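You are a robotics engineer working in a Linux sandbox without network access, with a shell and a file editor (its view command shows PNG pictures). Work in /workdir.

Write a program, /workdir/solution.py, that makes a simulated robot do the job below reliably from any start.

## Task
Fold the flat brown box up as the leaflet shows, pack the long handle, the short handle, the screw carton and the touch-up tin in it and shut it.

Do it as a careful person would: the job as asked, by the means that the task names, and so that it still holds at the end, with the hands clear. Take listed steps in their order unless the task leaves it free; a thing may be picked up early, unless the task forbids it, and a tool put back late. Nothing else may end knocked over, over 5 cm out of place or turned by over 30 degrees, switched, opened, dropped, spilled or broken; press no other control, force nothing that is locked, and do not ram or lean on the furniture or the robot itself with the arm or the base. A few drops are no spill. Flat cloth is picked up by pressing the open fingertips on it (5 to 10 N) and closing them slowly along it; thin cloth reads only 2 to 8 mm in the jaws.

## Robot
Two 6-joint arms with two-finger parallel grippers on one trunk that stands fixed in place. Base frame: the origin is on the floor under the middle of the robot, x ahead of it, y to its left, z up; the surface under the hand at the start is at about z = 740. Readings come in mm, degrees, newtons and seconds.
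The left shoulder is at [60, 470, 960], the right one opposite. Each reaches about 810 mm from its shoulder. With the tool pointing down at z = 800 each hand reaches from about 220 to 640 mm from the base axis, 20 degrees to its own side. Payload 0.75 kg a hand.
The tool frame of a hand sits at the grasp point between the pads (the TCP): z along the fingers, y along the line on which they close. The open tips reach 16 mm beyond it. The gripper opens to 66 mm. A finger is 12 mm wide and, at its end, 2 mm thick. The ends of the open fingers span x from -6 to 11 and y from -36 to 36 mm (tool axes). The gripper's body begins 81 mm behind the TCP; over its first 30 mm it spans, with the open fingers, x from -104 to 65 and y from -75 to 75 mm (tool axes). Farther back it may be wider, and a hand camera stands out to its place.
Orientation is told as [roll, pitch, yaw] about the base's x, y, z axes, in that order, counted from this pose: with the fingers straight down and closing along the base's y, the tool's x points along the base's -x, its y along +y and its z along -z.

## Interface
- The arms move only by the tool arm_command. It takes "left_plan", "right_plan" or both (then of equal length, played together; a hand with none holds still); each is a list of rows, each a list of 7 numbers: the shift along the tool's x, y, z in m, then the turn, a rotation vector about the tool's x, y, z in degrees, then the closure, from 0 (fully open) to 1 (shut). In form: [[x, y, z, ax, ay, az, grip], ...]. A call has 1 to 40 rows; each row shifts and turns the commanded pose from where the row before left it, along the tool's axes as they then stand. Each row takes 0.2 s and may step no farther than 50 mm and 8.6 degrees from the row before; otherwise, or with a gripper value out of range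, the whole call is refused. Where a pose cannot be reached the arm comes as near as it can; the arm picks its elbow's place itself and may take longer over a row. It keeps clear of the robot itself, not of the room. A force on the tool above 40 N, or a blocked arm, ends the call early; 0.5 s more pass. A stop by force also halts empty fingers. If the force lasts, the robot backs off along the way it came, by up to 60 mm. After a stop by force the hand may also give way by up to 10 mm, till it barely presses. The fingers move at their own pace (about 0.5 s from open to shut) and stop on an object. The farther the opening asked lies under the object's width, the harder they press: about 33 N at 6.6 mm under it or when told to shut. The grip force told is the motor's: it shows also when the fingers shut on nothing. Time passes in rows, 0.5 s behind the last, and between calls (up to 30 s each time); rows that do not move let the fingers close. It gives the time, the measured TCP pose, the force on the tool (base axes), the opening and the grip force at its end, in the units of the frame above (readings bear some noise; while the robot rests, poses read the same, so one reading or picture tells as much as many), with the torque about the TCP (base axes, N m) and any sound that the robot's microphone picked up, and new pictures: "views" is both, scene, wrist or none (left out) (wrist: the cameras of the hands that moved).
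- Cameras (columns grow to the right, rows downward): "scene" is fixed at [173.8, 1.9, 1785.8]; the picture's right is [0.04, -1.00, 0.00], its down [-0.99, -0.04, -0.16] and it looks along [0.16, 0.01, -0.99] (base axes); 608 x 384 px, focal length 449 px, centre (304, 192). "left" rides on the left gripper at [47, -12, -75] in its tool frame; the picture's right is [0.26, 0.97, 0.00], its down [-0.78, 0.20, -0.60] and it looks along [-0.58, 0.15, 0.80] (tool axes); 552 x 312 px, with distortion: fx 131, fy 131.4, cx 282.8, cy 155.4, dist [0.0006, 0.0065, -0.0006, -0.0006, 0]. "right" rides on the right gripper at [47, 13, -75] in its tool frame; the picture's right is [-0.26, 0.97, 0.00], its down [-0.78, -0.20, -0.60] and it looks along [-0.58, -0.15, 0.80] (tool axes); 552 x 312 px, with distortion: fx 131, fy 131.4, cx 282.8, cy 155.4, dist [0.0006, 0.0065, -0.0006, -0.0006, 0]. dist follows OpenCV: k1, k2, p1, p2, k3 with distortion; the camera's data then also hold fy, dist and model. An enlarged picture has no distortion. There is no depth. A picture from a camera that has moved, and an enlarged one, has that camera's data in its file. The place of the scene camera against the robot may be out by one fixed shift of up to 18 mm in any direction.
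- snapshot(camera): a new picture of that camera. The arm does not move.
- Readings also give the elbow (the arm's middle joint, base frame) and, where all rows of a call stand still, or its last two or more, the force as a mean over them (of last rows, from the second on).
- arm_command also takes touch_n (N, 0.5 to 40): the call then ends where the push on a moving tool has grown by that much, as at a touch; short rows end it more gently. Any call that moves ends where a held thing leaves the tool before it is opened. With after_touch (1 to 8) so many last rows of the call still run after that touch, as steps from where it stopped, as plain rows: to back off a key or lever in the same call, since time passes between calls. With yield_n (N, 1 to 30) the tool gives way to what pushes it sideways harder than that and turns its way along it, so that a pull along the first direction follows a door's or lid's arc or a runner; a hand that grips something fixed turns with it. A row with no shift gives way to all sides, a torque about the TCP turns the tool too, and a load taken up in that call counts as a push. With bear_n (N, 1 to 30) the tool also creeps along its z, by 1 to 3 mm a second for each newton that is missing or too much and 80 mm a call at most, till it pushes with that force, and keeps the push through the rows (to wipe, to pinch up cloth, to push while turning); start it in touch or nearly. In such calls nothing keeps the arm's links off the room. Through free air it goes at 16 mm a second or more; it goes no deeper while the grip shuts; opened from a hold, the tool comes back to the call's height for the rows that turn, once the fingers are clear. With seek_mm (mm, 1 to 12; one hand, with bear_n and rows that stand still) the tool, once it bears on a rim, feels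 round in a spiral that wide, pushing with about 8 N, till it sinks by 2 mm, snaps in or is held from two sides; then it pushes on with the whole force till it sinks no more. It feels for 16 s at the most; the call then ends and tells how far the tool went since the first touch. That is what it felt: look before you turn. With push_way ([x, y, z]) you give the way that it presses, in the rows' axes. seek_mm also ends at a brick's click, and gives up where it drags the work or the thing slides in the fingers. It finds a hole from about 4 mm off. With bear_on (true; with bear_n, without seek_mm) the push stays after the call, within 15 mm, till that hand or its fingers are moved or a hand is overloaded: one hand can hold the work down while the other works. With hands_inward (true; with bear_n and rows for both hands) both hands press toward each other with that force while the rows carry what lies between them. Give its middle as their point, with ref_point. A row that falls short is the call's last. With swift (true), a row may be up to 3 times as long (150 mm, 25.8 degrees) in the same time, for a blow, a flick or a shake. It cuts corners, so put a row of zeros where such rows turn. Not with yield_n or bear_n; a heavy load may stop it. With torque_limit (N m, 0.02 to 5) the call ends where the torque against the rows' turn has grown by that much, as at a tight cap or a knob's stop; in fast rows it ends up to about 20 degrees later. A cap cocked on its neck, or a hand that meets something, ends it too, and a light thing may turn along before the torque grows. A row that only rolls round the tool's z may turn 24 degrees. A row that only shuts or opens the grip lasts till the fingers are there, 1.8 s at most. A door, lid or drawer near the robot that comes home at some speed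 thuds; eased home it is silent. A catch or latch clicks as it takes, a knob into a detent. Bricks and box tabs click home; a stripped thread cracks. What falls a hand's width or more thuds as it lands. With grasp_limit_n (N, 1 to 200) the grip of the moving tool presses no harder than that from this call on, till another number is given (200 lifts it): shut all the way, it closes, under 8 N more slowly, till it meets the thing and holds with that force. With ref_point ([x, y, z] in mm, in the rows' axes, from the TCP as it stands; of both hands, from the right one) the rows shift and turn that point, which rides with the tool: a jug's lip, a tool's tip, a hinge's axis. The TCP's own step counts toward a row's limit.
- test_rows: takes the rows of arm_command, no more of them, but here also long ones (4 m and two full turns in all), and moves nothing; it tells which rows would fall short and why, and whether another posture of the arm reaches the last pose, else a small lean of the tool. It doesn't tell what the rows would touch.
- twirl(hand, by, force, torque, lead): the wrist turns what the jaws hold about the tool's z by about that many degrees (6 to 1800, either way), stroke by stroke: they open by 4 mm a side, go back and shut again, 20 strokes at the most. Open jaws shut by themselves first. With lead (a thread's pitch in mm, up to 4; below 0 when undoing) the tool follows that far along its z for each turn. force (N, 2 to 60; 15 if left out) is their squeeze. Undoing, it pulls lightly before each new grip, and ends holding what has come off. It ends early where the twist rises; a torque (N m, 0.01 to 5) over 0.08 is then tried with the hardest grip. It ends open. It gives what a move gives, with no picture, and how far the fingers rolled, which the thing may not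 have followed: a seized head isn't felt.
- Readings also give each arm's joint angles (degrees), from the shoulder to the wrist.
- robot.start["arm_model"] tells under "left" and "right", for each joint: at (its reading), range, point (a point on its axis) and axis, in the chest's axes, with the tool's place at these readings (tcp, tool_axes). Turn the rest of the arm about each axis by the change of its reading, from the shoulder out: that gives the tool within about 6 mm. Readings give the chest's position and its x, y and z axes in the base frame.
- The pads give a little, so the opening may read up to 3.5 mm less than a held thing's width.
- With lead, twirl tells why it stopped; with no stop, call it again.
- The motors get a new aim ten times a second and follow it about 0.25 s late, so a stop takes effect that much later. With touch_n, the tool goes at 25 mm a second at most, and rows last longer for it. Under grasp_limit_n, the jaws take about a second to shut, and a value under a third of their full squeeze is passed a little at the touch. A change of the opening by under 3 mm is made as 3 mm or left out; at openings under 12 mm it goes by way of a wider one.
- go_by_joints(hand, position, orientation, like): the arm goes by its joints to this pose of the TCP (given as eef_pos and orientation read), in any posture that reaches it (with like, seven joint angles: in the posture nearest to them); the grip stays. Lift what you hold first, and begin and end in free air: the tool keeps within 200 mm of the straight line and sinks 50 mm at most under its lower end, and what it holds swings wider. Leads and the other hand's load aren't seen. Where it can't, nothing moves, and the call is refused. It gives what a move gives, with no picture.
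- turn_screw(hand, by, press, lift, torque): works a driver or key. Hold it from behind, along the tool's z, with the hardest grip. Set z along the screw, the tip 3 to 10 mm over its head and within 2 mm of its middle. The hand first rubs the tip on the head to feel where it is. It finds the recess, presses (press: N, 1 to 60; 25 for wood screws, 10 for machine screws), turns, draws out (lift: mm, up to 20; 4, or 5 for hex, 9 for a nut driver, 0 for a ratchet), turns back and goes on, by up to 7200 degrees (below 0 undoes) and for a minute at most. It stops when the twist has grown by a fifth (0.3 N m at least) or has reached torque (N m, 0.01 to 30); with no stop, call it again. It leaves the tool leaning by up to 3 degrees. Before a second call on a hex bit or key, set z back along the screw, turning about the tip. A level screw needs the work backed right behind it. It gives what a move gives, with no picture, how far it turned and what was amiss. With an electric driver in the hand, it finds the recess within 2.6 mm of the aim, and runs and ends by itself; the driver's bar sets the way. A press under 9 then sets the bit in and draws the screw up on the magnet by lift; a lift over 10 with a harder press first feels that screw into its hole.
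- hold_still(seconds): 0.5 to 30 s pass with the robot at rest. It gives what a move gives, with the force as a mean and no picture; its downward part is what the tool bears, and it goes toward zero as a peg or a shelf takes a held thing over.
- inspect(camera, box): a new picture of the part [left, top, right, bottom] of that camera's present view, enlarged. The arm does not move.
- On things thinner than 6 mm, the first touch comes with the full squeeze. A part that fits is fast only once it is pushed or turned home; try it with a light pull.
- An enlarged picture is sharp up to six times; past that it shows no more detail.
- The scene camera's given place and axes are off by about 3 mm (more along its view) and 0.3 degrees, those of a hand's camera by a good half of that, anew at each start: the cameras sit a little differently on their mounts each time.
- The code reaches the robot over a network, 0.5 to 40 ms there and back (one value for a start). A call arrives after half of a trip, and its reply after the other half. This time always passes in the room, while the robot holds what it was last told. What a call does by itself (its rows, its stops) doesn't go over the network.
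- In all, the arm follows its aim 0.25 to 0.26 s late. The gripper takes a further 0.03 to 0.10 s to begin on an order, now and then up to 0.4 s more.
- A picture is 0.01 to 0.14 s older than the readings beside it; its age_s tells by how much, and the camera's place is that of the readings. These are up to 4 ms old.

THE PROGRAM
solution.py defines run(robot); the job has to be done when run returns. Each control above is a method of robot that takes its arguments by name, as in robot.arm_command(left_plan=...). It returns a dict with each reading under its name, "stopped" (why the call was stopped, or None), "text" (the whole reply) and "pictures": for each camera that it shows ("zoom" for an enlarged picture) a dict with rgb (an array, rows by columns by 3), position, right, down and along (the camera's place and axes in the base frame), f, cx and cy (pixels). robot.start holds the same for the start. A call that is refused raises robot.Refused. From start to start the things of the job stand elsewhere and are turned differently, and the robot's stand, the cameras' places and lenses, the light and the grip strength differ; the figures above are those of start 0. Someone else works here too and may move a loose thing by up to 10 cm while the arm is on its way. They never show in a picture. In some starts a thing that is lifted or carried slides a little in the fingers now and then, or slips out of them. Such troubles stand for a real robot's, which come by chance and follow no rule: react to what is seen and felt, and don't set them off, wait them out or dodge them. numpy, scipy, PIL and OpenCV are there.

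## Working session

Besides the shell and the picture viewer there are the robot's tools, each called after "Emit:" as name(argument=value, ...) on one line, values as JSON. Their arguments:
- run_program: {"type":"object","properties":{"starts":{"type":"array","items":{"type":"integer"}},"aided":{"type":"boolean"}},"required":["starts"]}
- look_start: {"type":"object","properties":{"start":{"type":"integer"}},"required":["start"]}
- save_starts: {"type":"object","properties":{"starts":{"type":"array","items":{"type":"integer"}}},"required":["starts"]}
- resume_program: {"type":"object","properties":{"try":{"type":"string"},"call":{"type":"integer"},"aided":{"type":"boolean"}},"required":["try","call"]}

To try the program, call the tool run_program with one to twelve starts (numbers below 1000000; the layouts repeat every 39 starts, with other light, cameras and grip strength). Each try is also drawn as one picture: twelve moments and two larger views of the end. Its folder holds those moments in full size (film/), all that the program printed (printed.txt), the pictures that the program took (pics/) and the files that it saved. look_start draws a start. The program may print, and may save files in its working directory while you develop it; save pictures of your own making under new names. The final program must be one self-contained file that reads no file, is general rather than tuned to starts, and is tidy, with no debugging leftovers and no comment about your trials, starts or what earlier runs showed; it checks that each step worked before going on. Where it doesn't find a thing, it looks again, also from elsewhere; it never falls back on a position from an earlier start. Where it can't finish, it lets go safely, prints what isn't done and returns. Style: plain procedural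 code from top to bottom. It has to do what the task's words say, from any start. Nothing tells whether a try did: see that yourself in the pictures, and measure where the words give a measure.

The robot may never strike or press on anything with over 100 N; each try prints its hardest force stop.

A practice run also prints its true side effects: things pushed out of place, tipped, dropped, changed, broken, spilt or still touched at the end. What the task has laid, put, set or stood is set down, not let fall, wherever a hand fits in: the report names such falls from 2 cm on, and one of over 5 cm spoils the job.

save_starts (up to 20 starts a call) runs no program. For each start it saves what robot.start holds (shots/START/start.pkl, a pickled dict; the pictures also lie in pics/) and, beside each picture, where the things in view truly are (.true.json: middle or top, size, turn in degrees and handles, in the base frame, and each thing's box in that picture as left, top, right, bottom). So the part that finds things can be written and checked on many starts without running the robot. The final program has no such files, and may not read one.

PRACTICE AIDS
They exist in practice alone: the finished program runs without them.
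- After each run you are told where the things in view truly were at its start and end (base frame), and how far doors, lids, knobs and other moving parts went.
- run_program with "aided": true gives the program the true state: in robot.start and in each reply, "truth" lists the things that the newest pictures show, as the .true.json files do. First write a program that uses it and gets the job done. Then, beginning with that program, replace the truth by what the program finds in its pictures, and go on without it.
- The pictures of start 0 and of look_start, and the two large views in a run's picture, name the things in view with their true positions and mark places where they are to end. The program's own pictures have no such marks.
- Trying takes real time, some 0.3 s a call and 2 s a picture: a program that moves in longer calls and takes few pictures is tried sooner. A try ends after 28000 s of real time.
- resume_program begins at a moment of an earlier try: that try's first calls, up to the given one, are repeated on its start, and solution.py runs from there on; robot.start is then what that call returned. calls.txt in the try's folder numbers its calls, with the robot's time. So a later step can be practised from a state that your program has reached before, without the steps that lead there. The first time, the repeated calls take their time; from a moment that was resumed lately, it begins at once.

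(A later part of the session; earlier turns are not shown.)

```bash
cd /workdir && cat src/f_run.py src/d_parts.py; cat dev/sol.sh dev/build.sh
```

```text
# ---------------------------------------------------------------- the job

def attempt(action, arguments=(), changed=()):
    """Do something to the box, come clear of it whatever happens, and look at the result."""
    try:
        action(*arguments)
    except Trouble as trouble:
        print(f'{action.__name__}: {trouble}')
        state['trunk'] += 7 * (str(trouble) == TRUNK)
        let_go()
    look_at_box(*changed)


def bring_box():
    """Slide the box to a place that suits the present work, unless it is seen to lie well enough."""
    work = state['work']
    for slack in (17, 27, 40):
        goal = work_place(work)
        if drawback(box['place'], work) < drawback(goal, work) + slack:
            return
        attempt(carry_tray if box['angles']['front wall'] > 80 else slide_blank, [goal])


def fold(panel, least, action, *arguments, carrying=()):
    """Repeat an action until the panel is seen to stand at this angle or more; carrying names others that it bends."""
    for _ in range(6):
        if box['angles'][panel] < least:
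            bring_box()
            attempt(action, arguments, [panel, *carrying])
    if box['angles'][panel] < least:
        raise Trouble(f'the {panel} stays at {box["angles"][panel]:.0f} degrees')


def raise_panel(s, kind):
    """Crease a side or a wing unless it is well on its way, and fold it over."""
    panel = f'{END[s]} {kind}'
    if box['angles'][panel] < 38:
        attempt(*((crease_near_side, []) if panel == 'near side' else (crease_sideways, [s, kind])), [panel])
        bring_box()
    if box['angles'][panel] > 9:
        fold_over(s, kind)


def begin(robot):
    state.clear()
    state.update(robot=robot, reply=robot.start, scene=told_pose(robot.start['pictures']['scene']), adrift=False,
                 clicks=0, balks=0, work='near side', trunk=256)
    box.update(place=np.zeros(3), angles=dict.fromkeys(PANELS, 0.0))
    packed.clear()
    for hand in SIDE:
        position, rotation = forward(hand, read_joints(hand))
        axes, eye = told_pose(robot.start['pictures'][hand])
        arms[hand] = {'offsets': np.zeros(6), 'gap': 66, 'camera axes': rotation.T @ axes, 'camera': (eye - position) @ rotation}
        come_to_rest(hand, read_joints(hand), (position, rotation))


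def get_ready():
    for hand, s in SIDE.items():
        swing(hand, np.array([300, s * 450, 1000.0]), rot(z=-s * 90) @ DOWN)
    if not any(calibrate(higher) for higher in (40, 0, 20)):
        raise Trouble('the cameras could not be calibrated on the flat box')
    survey()
    places = [work_place(work) + [0, 80 * (work == 'tray'), 0] for work in NEEDS]
    clear_the_way(swept([box['place'], places[0]]) | swept(places))
    look_at_box()
    bring_box()
    if not calibrate():
        calibrate()
    look_at_box()


def fold_sides():
    for s, end in END.items():
        state['work'] = f'{end} side'
        fold(f'{end} side', 74, raise_panel, s, 'side')


def fold_ears():
    state['work'] = 'ears'
    for which in ('front', 'back'):
        for s, end in END.items():
            fold(f'{end} {which} ear', 60, fold_ear, s, which)


def latch_front():
    """Roll the front wall over unless it is seen to stand, and press it home. Handling can make it spring open."""
    fold('front wall', 80, roll_front, carrying=('wall top', 'inner wall'))
    box['angles'].update({'wall top': 82, 'inner wall': 98})
    attempt(seat_front)


def fold_front():
    fold('front wall', 12, crease_front)
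    latch_front()
    for s in END:
        attempt(pinch_back_ear, [s])


def fold_wings():
    state['work'] = 'tray'
    for s, end in END.items():
        fold(f'{end} wing', 80, raise_panel, s, 'wing')


def fold_lid_flap():
    latch_front()
    fold('flap', 45, fold_flap)
    latch_front()


def pack_parts():
    """Pack the parts one by one, until none is seen on the table any more."""
    for _ in range(3):
        survey()
        if len(packed) == len(PARTS):
            return
        for name in PARTS:
            for _ in range(4):
                if name not in packed:
                    shift_part(name, footprint(box_at(box['place'], box['angles']), 45), into_box=True)
    raise Trouble('could not pack the ' + ' and the '.join(name for name in PARTS if name not in packed))


def shut_box():
    angles = box['angles']
    for _ in range(5):
        attempt(shut_lid if angles['back wall'] + angles['lid'] > 14 else crease_lid, [], ['back wall', 'lid'])
        angles = box['angles']
        if angles['back wall'] + angles['lid'] > 168:
            return
    raise Trouble('the lid does not stay shut')


JOB = (('getting the flat box into place', get_ready), ('folding the sides up', fold_sides),
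       ('folding the ears in', fold_ears), ('rolling the front wall over', fold_front),
       ('folding the wings up', fold_wings), ('folding the flap up', fold_lid_flap),
       ('packing the parts', pack_parts), ('shutting the lid', shut_box))


def run(robot):
    begin(robot)
    for number, (_, stage) in enumerate(JOB):
        try:
            stage()
        except (Trouble, robot.Refused) as trouble:
            let_go()
            print(f'Stopped: {trouble}. Not done: ' + ', '.join(task for task, _ in JOB[number:]) + '.')
            return
    print('The box is folded, packed and shut.')
# ---------------------------------------------------------------- finding and moving the parts

NO_GRASP = 'no grasp is within reach'


def part_at(name, place):
    return [placed(place, solid) for solid in PARTS[name]['solids']]


def other_parts(name):
    return [solid for other, place in parts.items() if other != name and place is not None
            for solid in part_at(other, place)]


def blot_out(views, solids, margin):
    """Let the views say nothing where these solids are."""
    for seen in views:
        hidden = footprint(solids, margin, seen['eye'])
        for key in ('card', 'thing', 'pale'):
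            seen[key] = np.where(hidden, np.minimum(seen[key], 0), seen[key])


def fit_part(name, views, allowed, least=.42):
    """A part's place in the views, or None if it is not clearly there."""
    key = 'pale' if name == 'screw carton' else 'card'
    yaws = [0] if name == 'touch-up tin' else range(-180, 180, 6)
    place, score = search(PARTS[name]['solids'], merged(views, key, 11), merged(views, 'thing', 11), allowed, yaws, 2)
    place = climb(lambda values: covered(part_at(name, values), views, 'thing'), place, [3, 3, 4], 3)
    sure = agreement(part_at(name, place), views, 'thing')
    return place if score > least and sure > .6 else None


def find_leaflet(views):
    """The place of the leaflet's foot. It leans away from the robot."""
    def score(place):
        return covered([placed(place, LEAFLET)], views, 'paper')

    places = [(x, y, yaw) for x in range(490, 790, 25) for y in range(-100, 401, 60) for yaw in (-9, 0, 9)]
    return climb(score, max(places, key=score), [8, 16, 3], 3)


def find_edge(blue):
    """The x from which on the blue table top is seen."""
    share = blue[90:940, 70:240].mean(0)
    step = share[12:] - share[:-12]
    return CORNER[0] + 70 + np.flatnonzero(step > max(step.max() / 2, .15)).max(initial=0)


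def survey():
    """Find the parts that lie on the table, the bare table and the leaflet, from more places if need be."""
    area, views = table_corners(180, 720, -500, 120), []
    for x, y, lean in ((400, -430, 5), (420, -270, 15), (330, -200, 25), (480, -380, 20)):
        go(right=[viewpoint('right', x, y, 250, lean)] * 2, turn=8)
        if not views:
            views.append(view('scene', table_corners(180, 760, -500, 400)))
        views.append(view('right', area))
        if len(views) < 3:
            continue
        rest = [dict(seen) for seen in views]
        blot_out(rest, box_at(box['place'], box['angles']), 3)
        allowed = (GRID[..., 0] < 720) & ~footprint(box_at(box['place'], box['angles']), 8)
        parts.update(dict.fromkeys(PARTS))
        for least in (.65, .42):     # the clearly seen parts first, so that none is taken for a half hidden one
            for name in PARTS:
                if parts[name] is None and (least > .5 or name not in packed):
                    parts[name] = fit_part(name, rest, allowed, least)
                    if parts[name] is not None:
                        blot_out(rest, part_at(name, parts[name]), 4)
                        packed.discard(name)
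        if all(parts[name] is not None or name in packed for name in PARTS):
            break
    blue = np.any([seen['blue'] for seen in views], axis=0)
    state.update(bare=shrunk(grown(shrunk(blue, 4), 40), 36), edge=find_edge(blue), leaflet=find_leaflet(views))


def parking_places(name, taken):
    """Free places for a part beside the box, the handiest first."""
    leaflet = placed(state['leaflet'], LEAFLET)
    room = distance_to(taken | grown(~state['bare'], 10) | footprint([leaflet, *other_parts(name)], 10))
    low, high = np.vstack(PARTS[name]['solids']).min(0), np.vstack(PARTS[name]['solids']).max(0)
    spots = np.array([(x, y, 0) for x in np.linspace(low[0], high[0], 9) for y in (low[1], 0, high[1])])
    options = []
    for x in range(280, 600, 12):
        for y in range(-460, -190, 12):
            for yaw in range(-180, 180, 45):
                columns, rows = (placed((x, y, yaw), spots)[:, :2] - CORNER).astype(int).T
                gaps = room[rows, columns]
                if gaps.min() > 4 and np.linalg.norm([x - 60, y + 470]) < 560:
                    options.append((8 * max(0, 14 - gaps.min()) + gaps.mean() + np.hypot(x - 420, y + 280) / 12, (x, y, yaw)))
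    return [place for _, place in sorted(options)[:60]]


def grasp_point(grasp, place, height, gap):
    """The waypoint for a grasp of a part at place, with the lower fingertip this high when the jaws are open."""
    x, y, rotation, opening = grasp
    spot = np.array([x, y, height + abs(rotation[2, 1]) * opening / 2])
    spot[:2] += ((lowest_corner(rotation)[0] - 3) * rotation[:, 0] + 6 * rotation[:, 2])[:2]
    return waypoint(spot, rotation, 0, gap, place=place)


def robot_allows(goal, margin):
    """Whether the right hand can come down to this pose and keep this margin toward the trunk."""
    now, above = arms['right']['joints'], joints_for('right', goal[0] + [0, 0, 90], goal[1])
    poses = [arms['right']['command'], forward('right', (now + above) / 2), forward('right', above)]
    poses.append((poses[-1][0] - [margin, 0, 96], poses[-1][1]))
    rows = [[*(end - start) @ axes / 1000, *rotvec(axes.T @ rotation), 0]
            for (start, axes), (end, rotation) in zip(poses, poses[1:])]
    return 'fall short' not in state['robot'].test_rows(right_plan=np.array(rows).tolist())['text']


def within_reach(goal):
    for rise in (0, 90):
        joints = joints_for('right', goal[0] + [0, 0, rise], goal[1])
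        if joints is None or joints[2] < 19 or abs(joints[5]) > 160 or abs(joints[3]) > 80 or not 20 < joints[4] < 120:
            return False
    return np.linalg.norm(wrist_of('right', *goal[:2])) < REACH


def choose_grasp(name, goals, into_box):
    """The most upright grasp that reaches the part and one of the goals, with room for the fingers.

    Into the box a part goes held by its middle and nearly upright; to be moved on the table it may be held askew.
    """
    place, margin = parts[name], (10, 18, 4)[state['balks'] % 3]
    room = distance_to(footprint(other_parts(name), 0))
    postures = [(lean, 0) for lean in range(-15, 16, 5)]
    if not into_box:
        postures = [(lean, tilt) for lean in range(-40, 41, 5) for tilt in (0, -5, 5, -10, 10)]
    options = []
    for x, y, turn, width in PARTS[name]['grips']:
        for opening in (min(66, width + 22), min(66, width + 12)) if abs(x) < 20 or not into_box else ():
            fingers = [(x, y, 0) + rot(z=turn) @ [dx, s * (opening / 2 + 5), 0] for s in (-1, 1) for dx in (-6, 6)]
            columns, rows = (placed(place, fingers)[:, :2] - CORNER).astype(int).T
            cost = min(abs(x), 25) + (width + 22 - opening) + 6 * max(0, 10 - room[rows, columns].min())
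            for lean, tilt in postures:
                rotation = rot(z=turn) @ rot(y=lean) @ rot(x=tilt) @ DOWN
                options.append((cost + abs(lean) + 2.5 * abs(tilt), width, (x, y, rotation, opening)))
    for _, width, grasp in sorted(options, key=lambda option: option[0]):
        pick = grasp_point(grasp, place, 3, width)
        if within_reach(pick):
            goal = next((goal for goal in goals if within_reach(grasp_point(grasp, goal, 3, width))), None)
            if goal is not None and robot_allows(pick, margin) and robot_allows(grasp_point(grasp, goal, 3, width), 4):
                return grasp, width, goal
    return None


def look_at_part(name):
    """Measure a part's place anew with the right hand's camera; None if it is no longer about there."""
    place = parts[name]
    views = [view('right', placed(place, prism(rectangle(-95, 95, -60, 60), 20)))]
    blot_out(views, box_at(box['place'], box['angles']) + other_parts(name), 2)
    parts[name] = fit_part(name, views, np.linalg.norm(GRID[..., :2] - place[:2], axis=2) < 25)
    if parts[name] is not None and 'handle' not in name:
        period = 180 if name == 'screw carton' else 1e-6
        parts[name][2] = place[2] + (parts[name][2] - place[2] + period / 2) % period - period / 2


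def move_part(name, grasp, width, goal, into_box):
    """Pick a part up and set it down at the goal."""
    opening = grasp[3]
    hover = grasp_point(grasp, parts[name], 80, 66)
    go(right=[stay('right', rise=max(0, hover[0][2] - aim('right')[0][2])), hover, hover], turn=8)
    look_at_part(name)
    place = parts[name]
    if place is None:
        raise Trouble(f'the {name} is not where it was')
    go(right=[grasp_point(grasp, place, height, opening) for height in (35, 22, 10, 3, 2)], step=12)
    go(right=[grasp_point(grasp, place, 3.5, 0)] * 10, grasp_limit_n=PARTS[name]['squeeze'])
    parts[name] = None
    if not -5 < gap_of('right') - width < 4:
        raise Trouble(f'the jaws did not close on the {name}')
    way = [grasp_point(grasp, place, height, 0) for height in (12, 25, 45)]
    if into_box:
        front = placed(box['place'], [relative(box['place'], [*goal[:2], 0])[0], -175, 0])
        way += [grasp_point(grasp, (*front[:2], goal[2]), height, 0) for height in (45, 82)]
    go(right=way + [grasp_point(grasp, goal, 82 if into_box else 45, 0)], step=20)
    floor = 3 * into_box
    go(right=[grasp_point(grasp, goal, floor + height, 0) for height in (40, 22, 14, 8, 4, 3.5)], step=12)
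    held = -5 < gap_of('right') - width < 4
    loose = min(66, width + 9)
    go(right=[grasp_point(grasp, goal, floor + height, loose) for height in (3.5, 3.5, 3.5, 90)], step=15)
    if not held:
        raise Trouble(f'the {name} was lost on the way')
    if into_box:
        packed.add(name)
    else:
        parts[name] = np.array(goal, float)


def shift_part(name, taken, into_box=False):
    """Move a part into its slot if that is wanted and within reach, else to a place that is not taken."""
    try:
        if parts[name] is None:
            raise Trouble(f'the {name} was not found')
        plan = None
        if into_box:
            x, y, _ = placed(box['place'], [*PARTS[name]['slot'], 0])
            slots = [(x, y, box['place'][2] + turn) for turn in (0, 180)]
            plan = choose_grasp(name, slots, True)
        into_box = plan is not None
        plan = plan or choose_grasp(name, parking_places(name, taken), False)
        if plan is None:
            raise Trouble(NO_GRASP)
        move_part(name, *plan, into_box)
        if into_box:
            look_at_box()
    except Trouble as trouble:
        print(f'Moving the {name}: {trouble}')
        state['balks'] += str(trouble) in (TRUNK, NO_GRASP)
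        if into_box and abs(relative(box['place'], aim('right')[0])[:2]).max() < 105:
            packed.add(name)    # let go over the tray; the survey tells if it has landed outside
        let_go()
        look_at_box()
        survey()


def swept(places):
    """The part of the table that the flat box and the fingers round it cover, at and between these places."""
    outlines = [placed(place, prism(rectangle(-half, half, -front, 350), 0))
                for place in places for half, front in ((115, 192), (150, 150))]
    return footprint([np.vstack(outlines)], 22)


def clear_the_way(taken):
    """Move the parts that lie on the taken part of the table out of it."""
    for _ in range(9):
        in_the_way = [name for name, place in parts.items()
                      if place is None or (footprint(part_at(name, place), 0) & taken).any()]
        if not in_the_way:
            return
        shift_part(in_the_way[0], taken)
    raise Trouble('the parts could not be moved out of the way')


#!/bin/sh
# usage: sol.sh "python statements" [resume-ck]
R=None; [ -n "$2" ] && R="'/workdir/$2'"
sh /workdir/dev/build.sh
cat > /workdir/solution.py <<EOT
import sys; sys.path.insert(0,'/workdir/dev')
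from harness import *
def run(robot):
    m,P=setup(robot,resume=$R)
    def job():
        $1
    guarded(m,job)
EOT
cd /workdir; cat src/a_base.py src/b_arms.py src/c_see.py src/d_parts.py src/e_fold.py src/f_run.py > dev/main.py; python3 -m py_compile dev/main.py
```

```bash
cd /workdir && ls runs/079_start103/ck* | tr '\n' ' '; sh dev/sol.sh "m.latch_front()" runs/079_start103/ck227.pkl; cat solution.py; cat dev/harness.py | head -120
```

```text
runs/079_start103/ck107.pkl runs/079_start103/ck121.pkl runs/079_start103/ck129.pkl runs/079_start103/ck143.pkl runs/079_start103/ck151.pkl runs/079_start103/ck161.pkl runs/079_start103/ck171.pkl runs/079_start103/ck181.pkl runs/079_start103/ck191.pkl runs/079_start103/ck199.pkl runs/079_start103/ck227.pkl runs/079_start103/ck259.pkl runs/079_start103/ck267.pkl runs/079_start103/ck27.pkl runs/079_start103/ck299.pkl runs/079_start103/ck32.pkl runs/079_start103/ck331.pkl runs/079_start103/ck339.pkl runs/079_start103/ck366.pkl runs/079_start103/ck400.pkl runs/079_start103/ck64.pkl runs/079_start103/ck72.pkl runs/079_start103/ck95.pkl runs/079_start103/ck99.pkl import sys; sys.path.insert(0,'/workdir/dev')
from harness import *
def run(robot):
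    m,P=setup(robot,resume='/workdir/runs/079_start103/ck227.pkl')
    def job():
        m.latch_front()
    guarded(m,job)
"dev wrapper round main.py: logs, truth comparison, checkpoints"
import sys,pickle,time,copy,traceback,importlib.util,types
import numpy as np
np.set_printoptions(suppress=True,linewidth=200,precision=1)
def load_main(path='/workdir/dev/main.py'):
    m=types.ModuleType('main'); exec(compile(open(path).read(),path,'exec'),m.__dict__); return m
NM={'left side':'near side','right side':'far side','front wall':'front wall','wall top':'wall top','inner wall':'inner wall','back wall':'back wall','lid':'lid','lid flap':'flap','left front ear':'near front ear','right front ear':'far front ear','left back ear':'near back ear','right back ear':'far back ear','left lid wing':'near wing','right lid wing':'far wing'}
SH={'near side':'nS','far side':'fS','front wall':'F','wall top':'T','inner wall':'I','back wall':'B','lid':'L','flap':'P','near front ear':'nfe','far front ear':'ffe','near back ear':'nbe','far back ear':'fbe','near wing':'nW','far wing':'fW'}
PIV={'near side':(-101.5,0),'far side':(101.5,0),'front wall':(0,-91.5),'back wall':(0,91.5),'wall top':(0,-139.5),'inner wall':(0,-145.8),'lid':(0,139.5),'flap':(0,311.7),'near front ear':(-125.35,-88.5),'far front ear':(125.35,-88.5),'near back ear':(-125.35,88.5),'far back ear':(125.35,88.5),'near wing':(-97,225.6),'far wing':(97,225.6)}
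def f(v,n=0): return '['+' '.join(f'{x:.{n}f}' for x in v)+']'
def truth_box(m,T):
    ang=dict.fromkeys(m.PANELS,0.); ang.update({NM[k[15:]]:t['now'] for k,t in T.items() if k[15:] in NM})
    fr={None:(np.eye(3),np.zeros(3))}
    for n,(par,h,ax,_) in m.PANELS.items():
        R=m.rot(*np.multiply(ax,ang[n])); Rp,tp=fr[par]; fr[n]=Rp@R,Rp@(h-R@h)+tp
    A=[];B=[]
    for k,t in T.items():
        if k=='flat brown box': A.append([0,0]);B.append(t['centre'][:2])
        n=NM.get(k[15:])
        if n: R,p=fr[m.PANELS[n][0]]; A.append((R@[*PIV[n],1.5]+p)[:2]);B.append(t['pivot'][:2])
    if len(A)<3: return None,ang
    A=np.array(A,float);B=np.array(B);a=A-A.mean(0);b=B-B.mean(0)
    yaw=np.degrees(np.arctan2((a[:,0]*b[:,1]-a[:,1]*b[:,0]).sum(),(a*b).sum()))
    return np.r_[B.mean(0)-m.rot(z=yaw)[:2,:2]@A.mean(0),yaw],ang
class Proxy:
    def __init__(s,robot,m,start=None,n=0):
        s.r=robot;s.m=m;s.start=start or robot.start;s.Refused=robot.Refused;s.n=n;s.T={};s.fresh={};s.shown={};s.take(robot.start)
    def take(s,r):
        for t in r.get('truth') or []: s.T[t['name']]=t; s.fresh[t['name']]=t
    def __getattr__(s,name):
        def call(**kw):
            if name=='arm_command' and s.__dict__.get('film'): kw.setdefault('views',s.film)
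            s.n+=1; r=getattr(s.r,name)(**kw); s.take(r); m=s.m
            if name=='inspect': s.pic=r['pictures']['zoom']
            if 'left_eef_pos' in r:
                fn=[x.name for x in traceback.extract_stack() if x.filename.endswith('main.py')]
                fn=[x for x in fn if x not in('go','follow','take_front_wall','leave_front_wall','stand_aside')][-1:]; old=m.state.get('reply'); m.state['reply']=r; t=''
                for h in ('left','right'):
                    if 'joints' in m.arms.get(h,{}) :
                        p=m.true_pose(h,m.read_joints(h))[0]
                        t+=f" {h[0].upper() if h+'_plan' in kw else h[0]}{f(m.relative(m.box['place'],p))}e{f(m.lag_of(h))}F{f(r[h+'_ft_force'])}g{r[h+'_finger_gap']:.0f}"
                m.state['reply']=old
                ch=' '.join(f"{SH[NM[k[15:]]]}={v['now']:.0f}" for k,v in s.T.items() if k[15:] in NM and abs(v['now']-s.shown.get(k,0))>1.5 and not s.shown.update({k:v['now']}))
                ex=[l[:150] for l in r['text'].split('\n') if l.startswith(('stopped','heard')) or 'out of reach' in l]
                print(('#! ' if any('heard' not in l for l in ex) else '')+str(s.n),*fn,t,ch,*ex)
            return r
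        return call
def setup(robot,resume=None,use_truth=False,out=True):
    m=load_main(); 
    if out: sys.stdout=open('out.txt','w',buffering=1)
    if resume:
        d=pickle.load(open(resume,'rb')); P=Proxy(robot,m,d['start'],d['n']); P.T={**d['T'],**P.T}
        for k in('state','arms','box','parts'): getattr(m,k).update(d[k])
        m.state.update(robot=P,reply=d['state']['reply']); m.state.setdefault('trunk',256); m.state.setdefault('edge',200); m.state.setdefault('balks',0); m.state.setdefault('work','near side')
        m.packed.update(d.get('packed',set(m.PARTS)-set(d['parts'])))
        L=m.state.get('leaflet')
        if L is not None and L.ndim==2:
            ys=np.where(L.any(1))[0][40:-40]; k,c=np.polyfit(ys-540,L[ys].argmax(1)+100,1); m.state['leaflet']=np.array([c+k*(ys.mean()-540),ys.mean()-540,-np.degrees(np.arctan(k))])
    else: P=Proxy(robot,m)
    m.P=P; P.data=[]; P.shots=[]
    def save():
        pickle.dump(dict(start=P.start,n=P.n,T=P.T,state={k:v for k,v in m.state.items() if k!='robot'},arms=m.arms,box={k:v for k,v in m.box.items() if k!='views'},parts=m.parts,packed=m.packed),open(f'ck{P.n}.pkl','wb'))
    m.save=save
    map_of=m.map_of
    def map2(pic,R,eye): P.shots.append((pic,R,eye)); return map_of(pic,R,eye)
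    m.map_of=map2
    def record(kind,before,**kw):
        P.data.append(dict(kind=kind,n=P.n,shots=P.shots,T=dict(P.T),before=before,after=copy.deepcopy({k:v for k,v in m.box.items() if k!='views'}),parts=copy.deepcopy(m.parts),**kw)); P.shots=[]
    def wrap(name,after,ck=False):
        fn=getattr(m,name)
        def w(*a,**k):
            P.fresh={}; P.shots=[]; before=copy.deepcopy({k:v for k,v in m.box.items() if k!='views'}); t=time.process_time(); r=None
            try: r=fn(*a,**k); return r
            finally:
                record(name,before,args=a); print(f'# {P.n} {name} {time.process_time()-t:.0f}s',after(a,r))
                if ck: save()
        w.__name__=name; setattr(m,name,w)
    def box_line(a,r):
        tp,ta=truth_box(m,P.fresh); b=m.box; s=f(b['place'],1)
        if tp is not None:
            d=b['place']-tp; s+=' err'+f(d,1)
            if use_truth and 'bias' in m.state: b['place']=tp+m.state['bias']
            else: m.state['bias']=d
        _,ta=truth_box(m,P.T)
        s+=' '+' '.join(f"{SH[k]}{ta[k]:.0f}/{b['angles'][k]:.0f}" for k in SH if k in a or abs(ta[k]-b['angles'][k])>6 or abs(ta[k]-P.shown.get('#'+k,0))>3)
        P.shown.update({'#'+k:v for k,v in ta.items()})
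        if use_truth and P.T: b['angles']=ta
        return s+f" sure {getattr(m,'sure',0):.2f}"
    fit_box=m.fit_box
    def fb(*a,**k):
        r=fit_box(*a,**k); m.sure=r[2]; return r
    m.fit_box=fb
    def part_err(n):
        p=m.parts.get(n); t=P.T.get(n)
        if p is None: return n[:5]+' None'
        if t is None: return n[:5]+f(p)
        per=360 if 'handle' in n else 180
        return n[:5]+f(p[:2])+'err'+f([*(p[:2]-t['centre'][:2]),0 if 'tin' in n else (p[2]-t['yaw']+per/2)%per-per/2])
    def cal_line(a,r):
        m.state.pop('bias',None)
        return f"{r} {box_line((),r)} "+' '.join(f(m.arms[h]['offsets'],1) for h in m.arms)+' scene'+f(m.state['scene'][1]-P.start['pictures']['scene']['position'])
    wrap('look_at_box',box_line,True); wrap('find_blank',box_line); wrap('calibrate',cal_line,True)
    wrap('survey',lambda a,r:' '.join(part_err(n) for n in m.parts if n not in m.packed)+f" edge{m.state.get('edge')}",True); wrap('look_at_part',lambda a,r:part_err(a[0]))
    m.print=lambda *a:print('#!',*a)
    m.finish=lambda:pickle.dump(P.data,open('data.pkl','wb'))
    return m,P
def guarded(m,fn):
    try: fn()
    except Exception: print('#! '+traceback.format_exc().replace('\n','\n#! ')[-900:])
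    finally: m.finish()
```

Emit:
resume_program(try="079_start103", call=227, aided=true)

```text
start 103: the program ran to its end; ended at 830 s after 169 calls; force stops 4, the hardest at 40 N; side effects: none; picture: runs/081_start103/film.png
truly, at the start (base frame, mm): flat brown box middle [417.0, 227.0, 741.0], turned -16.0 degrees; long handle middle [321.0, -147.0, 748.0], turned 75.0 degrees; flat brown box inside top [417.0, 229.0, 743.0], turned -16.0 degrees; short handle middle [445.0, -88.0, 748.0], turned -141.0 degrees; screw carton middle [577.0, -134.0, 750.0], turned -175.0 degrees; touch-up tin middle [428.0, -287.0, 751.0], turned 18.0 degrees; flat brown box front wall middle [385.0, 115.0, 741.0], turned to -0.0 degrees (shut 90.0, open 0.0); flat brown box wall top middle [378.0, 89.0, 741.0], turned to -0.0 degrees (shut 90.0, open 0.0); flat brown box left side middle [296.0, 261.0, 741.0], turned to 0.0 degrees (shut 90.0, open 0.0); flat brown box left front ear middle [264.0, 148.0, 741.0], turned to -0.0 degrees (shut 90.0, open 0.0); flat brown box inner wall middle [371.0, 63.0, 741.0], turned to 0.0 degrees (shut 90.0, open 0.0); flat brown box right side middle [537.0, 193.0, 741.0], turned to 0.0 degrees (shut 90.0, open 0.0); flat brown box right front ear middle [506.0, 80.0, 741.0], turned to -0.0 degrees (shut 90.0, open 0.0); flat brown box back wall middle [448.0, 338.0, 741.0], turned to -0.0 degrees (shut 90.0, open 0.0); flat brown box left back ear middle [327.0, 372.0, 741.0], turned to 0.0 degrees (shut 90.0, open 0.0); flat brown box right back ear middle [568.0, 304.0, 741.0], turned to 0.0 degrees (shut 90.0, open 0.0)
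truly, at the end (base frame, mm): flat brown box middle [403.0, 44.0, 741.0], turned 3.0 degrees; long handle middle [410.0, -221.0, 748.0], turned -180.0 degrees; flat brown box inside top [402.0, 46.0, 743.0], turned 3.0 degrees; short handle middle [280.0, -254.0, 748.0], turned -90.0 degrees; screw carton middle [352.0, -291.0, 750.0], turned 0.0 degrees; touch-up tin middle [428.0, -287.0, 751.0], turned 18.0 degrees; flat brown box wall top middle [407.0, -44.0, 790.0], turned to 85.7 degrees (shut 90.0, open 0.0); flat brown box front wall middle [407.0, -47.0, 766.0], turned to 89.4 degrees (shut 90.0, open 0.0); flat brown box inner wall middle [407.0, -40.0, 766.0], turned to 93.5 degrees (shut 90.0, open 0.0); flat brown box lid middle [391.0, 270.0, 744.0], turned to -1.7 degrees (shut 90.0, open 0.0); flat brown box left front ear middle [335.0, -48.0, 766.0], turned to 89.6 degrees (shut 90.0, open 0.0); flat brown box right front ear middle [479.0, -40.0, 765.0], turned to 89.6 degrees (shut 90.0, open 0.0); flat brown box lid flap middle [386.0, 376.0, 744.0], turned to 0.4 degrees (shut 90.0, open 0.0); flat brown box right lid wing middle [506.0, 280.0, 744.0], turned to 1.3 degrees (shut 90.0, open 0.0); flat brown box back wall middle [397.0, 160.0, 742.0], turned to 2.0 degrees (shut 90.0, open 0.0); flat brown box right back ear middle [472.0, 140.0, 765.0], turned to 81.9 degrees (shut 90.0, open 0.0)
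truly, parts that move: flat brown box front wall turns from 90 (shut) to 0 (open) degrees: -0 at the start, -0 to 94.4 on the way, 89.4 at the end; flat brown box wall top turns from 90 (shut) to 0 (open) degrees: -0 at the start, -12.2 to 87.1 on the way, 85.7 at the end; flat brown box left side turns from 90 (shut) to 0 (open) degrees: 0 at the start, 0 to 147.9 on the way, 89.1 at the end; flat brown box left front ear turns from 90 (shut) to 0 (open) degrees: -0 at the start, -26.5 to 155 on the way, 89.6 at the end; flat brown box inner wall turns from 90 (shut) to 0 (open) degrees: 0 at the start, 0 to 124.2 on the way, 93.5 at the end; flat brown box right side turns from 90 (shut) to 0 (open) degrees: 0 at the start, 0 to 145.7 on the way, 91.5 at the end; flat brown box right front ear turns from 90 (shut) to 0 (open) degrees: -0 at the start, -20.5 to 149.7 on the way, 89.6 at the end; flat brown box back wall turns from 90 (shut) to 0 (open) degrees: -0 at the start, -0 to 18.2 on the way, 2 at the end
```

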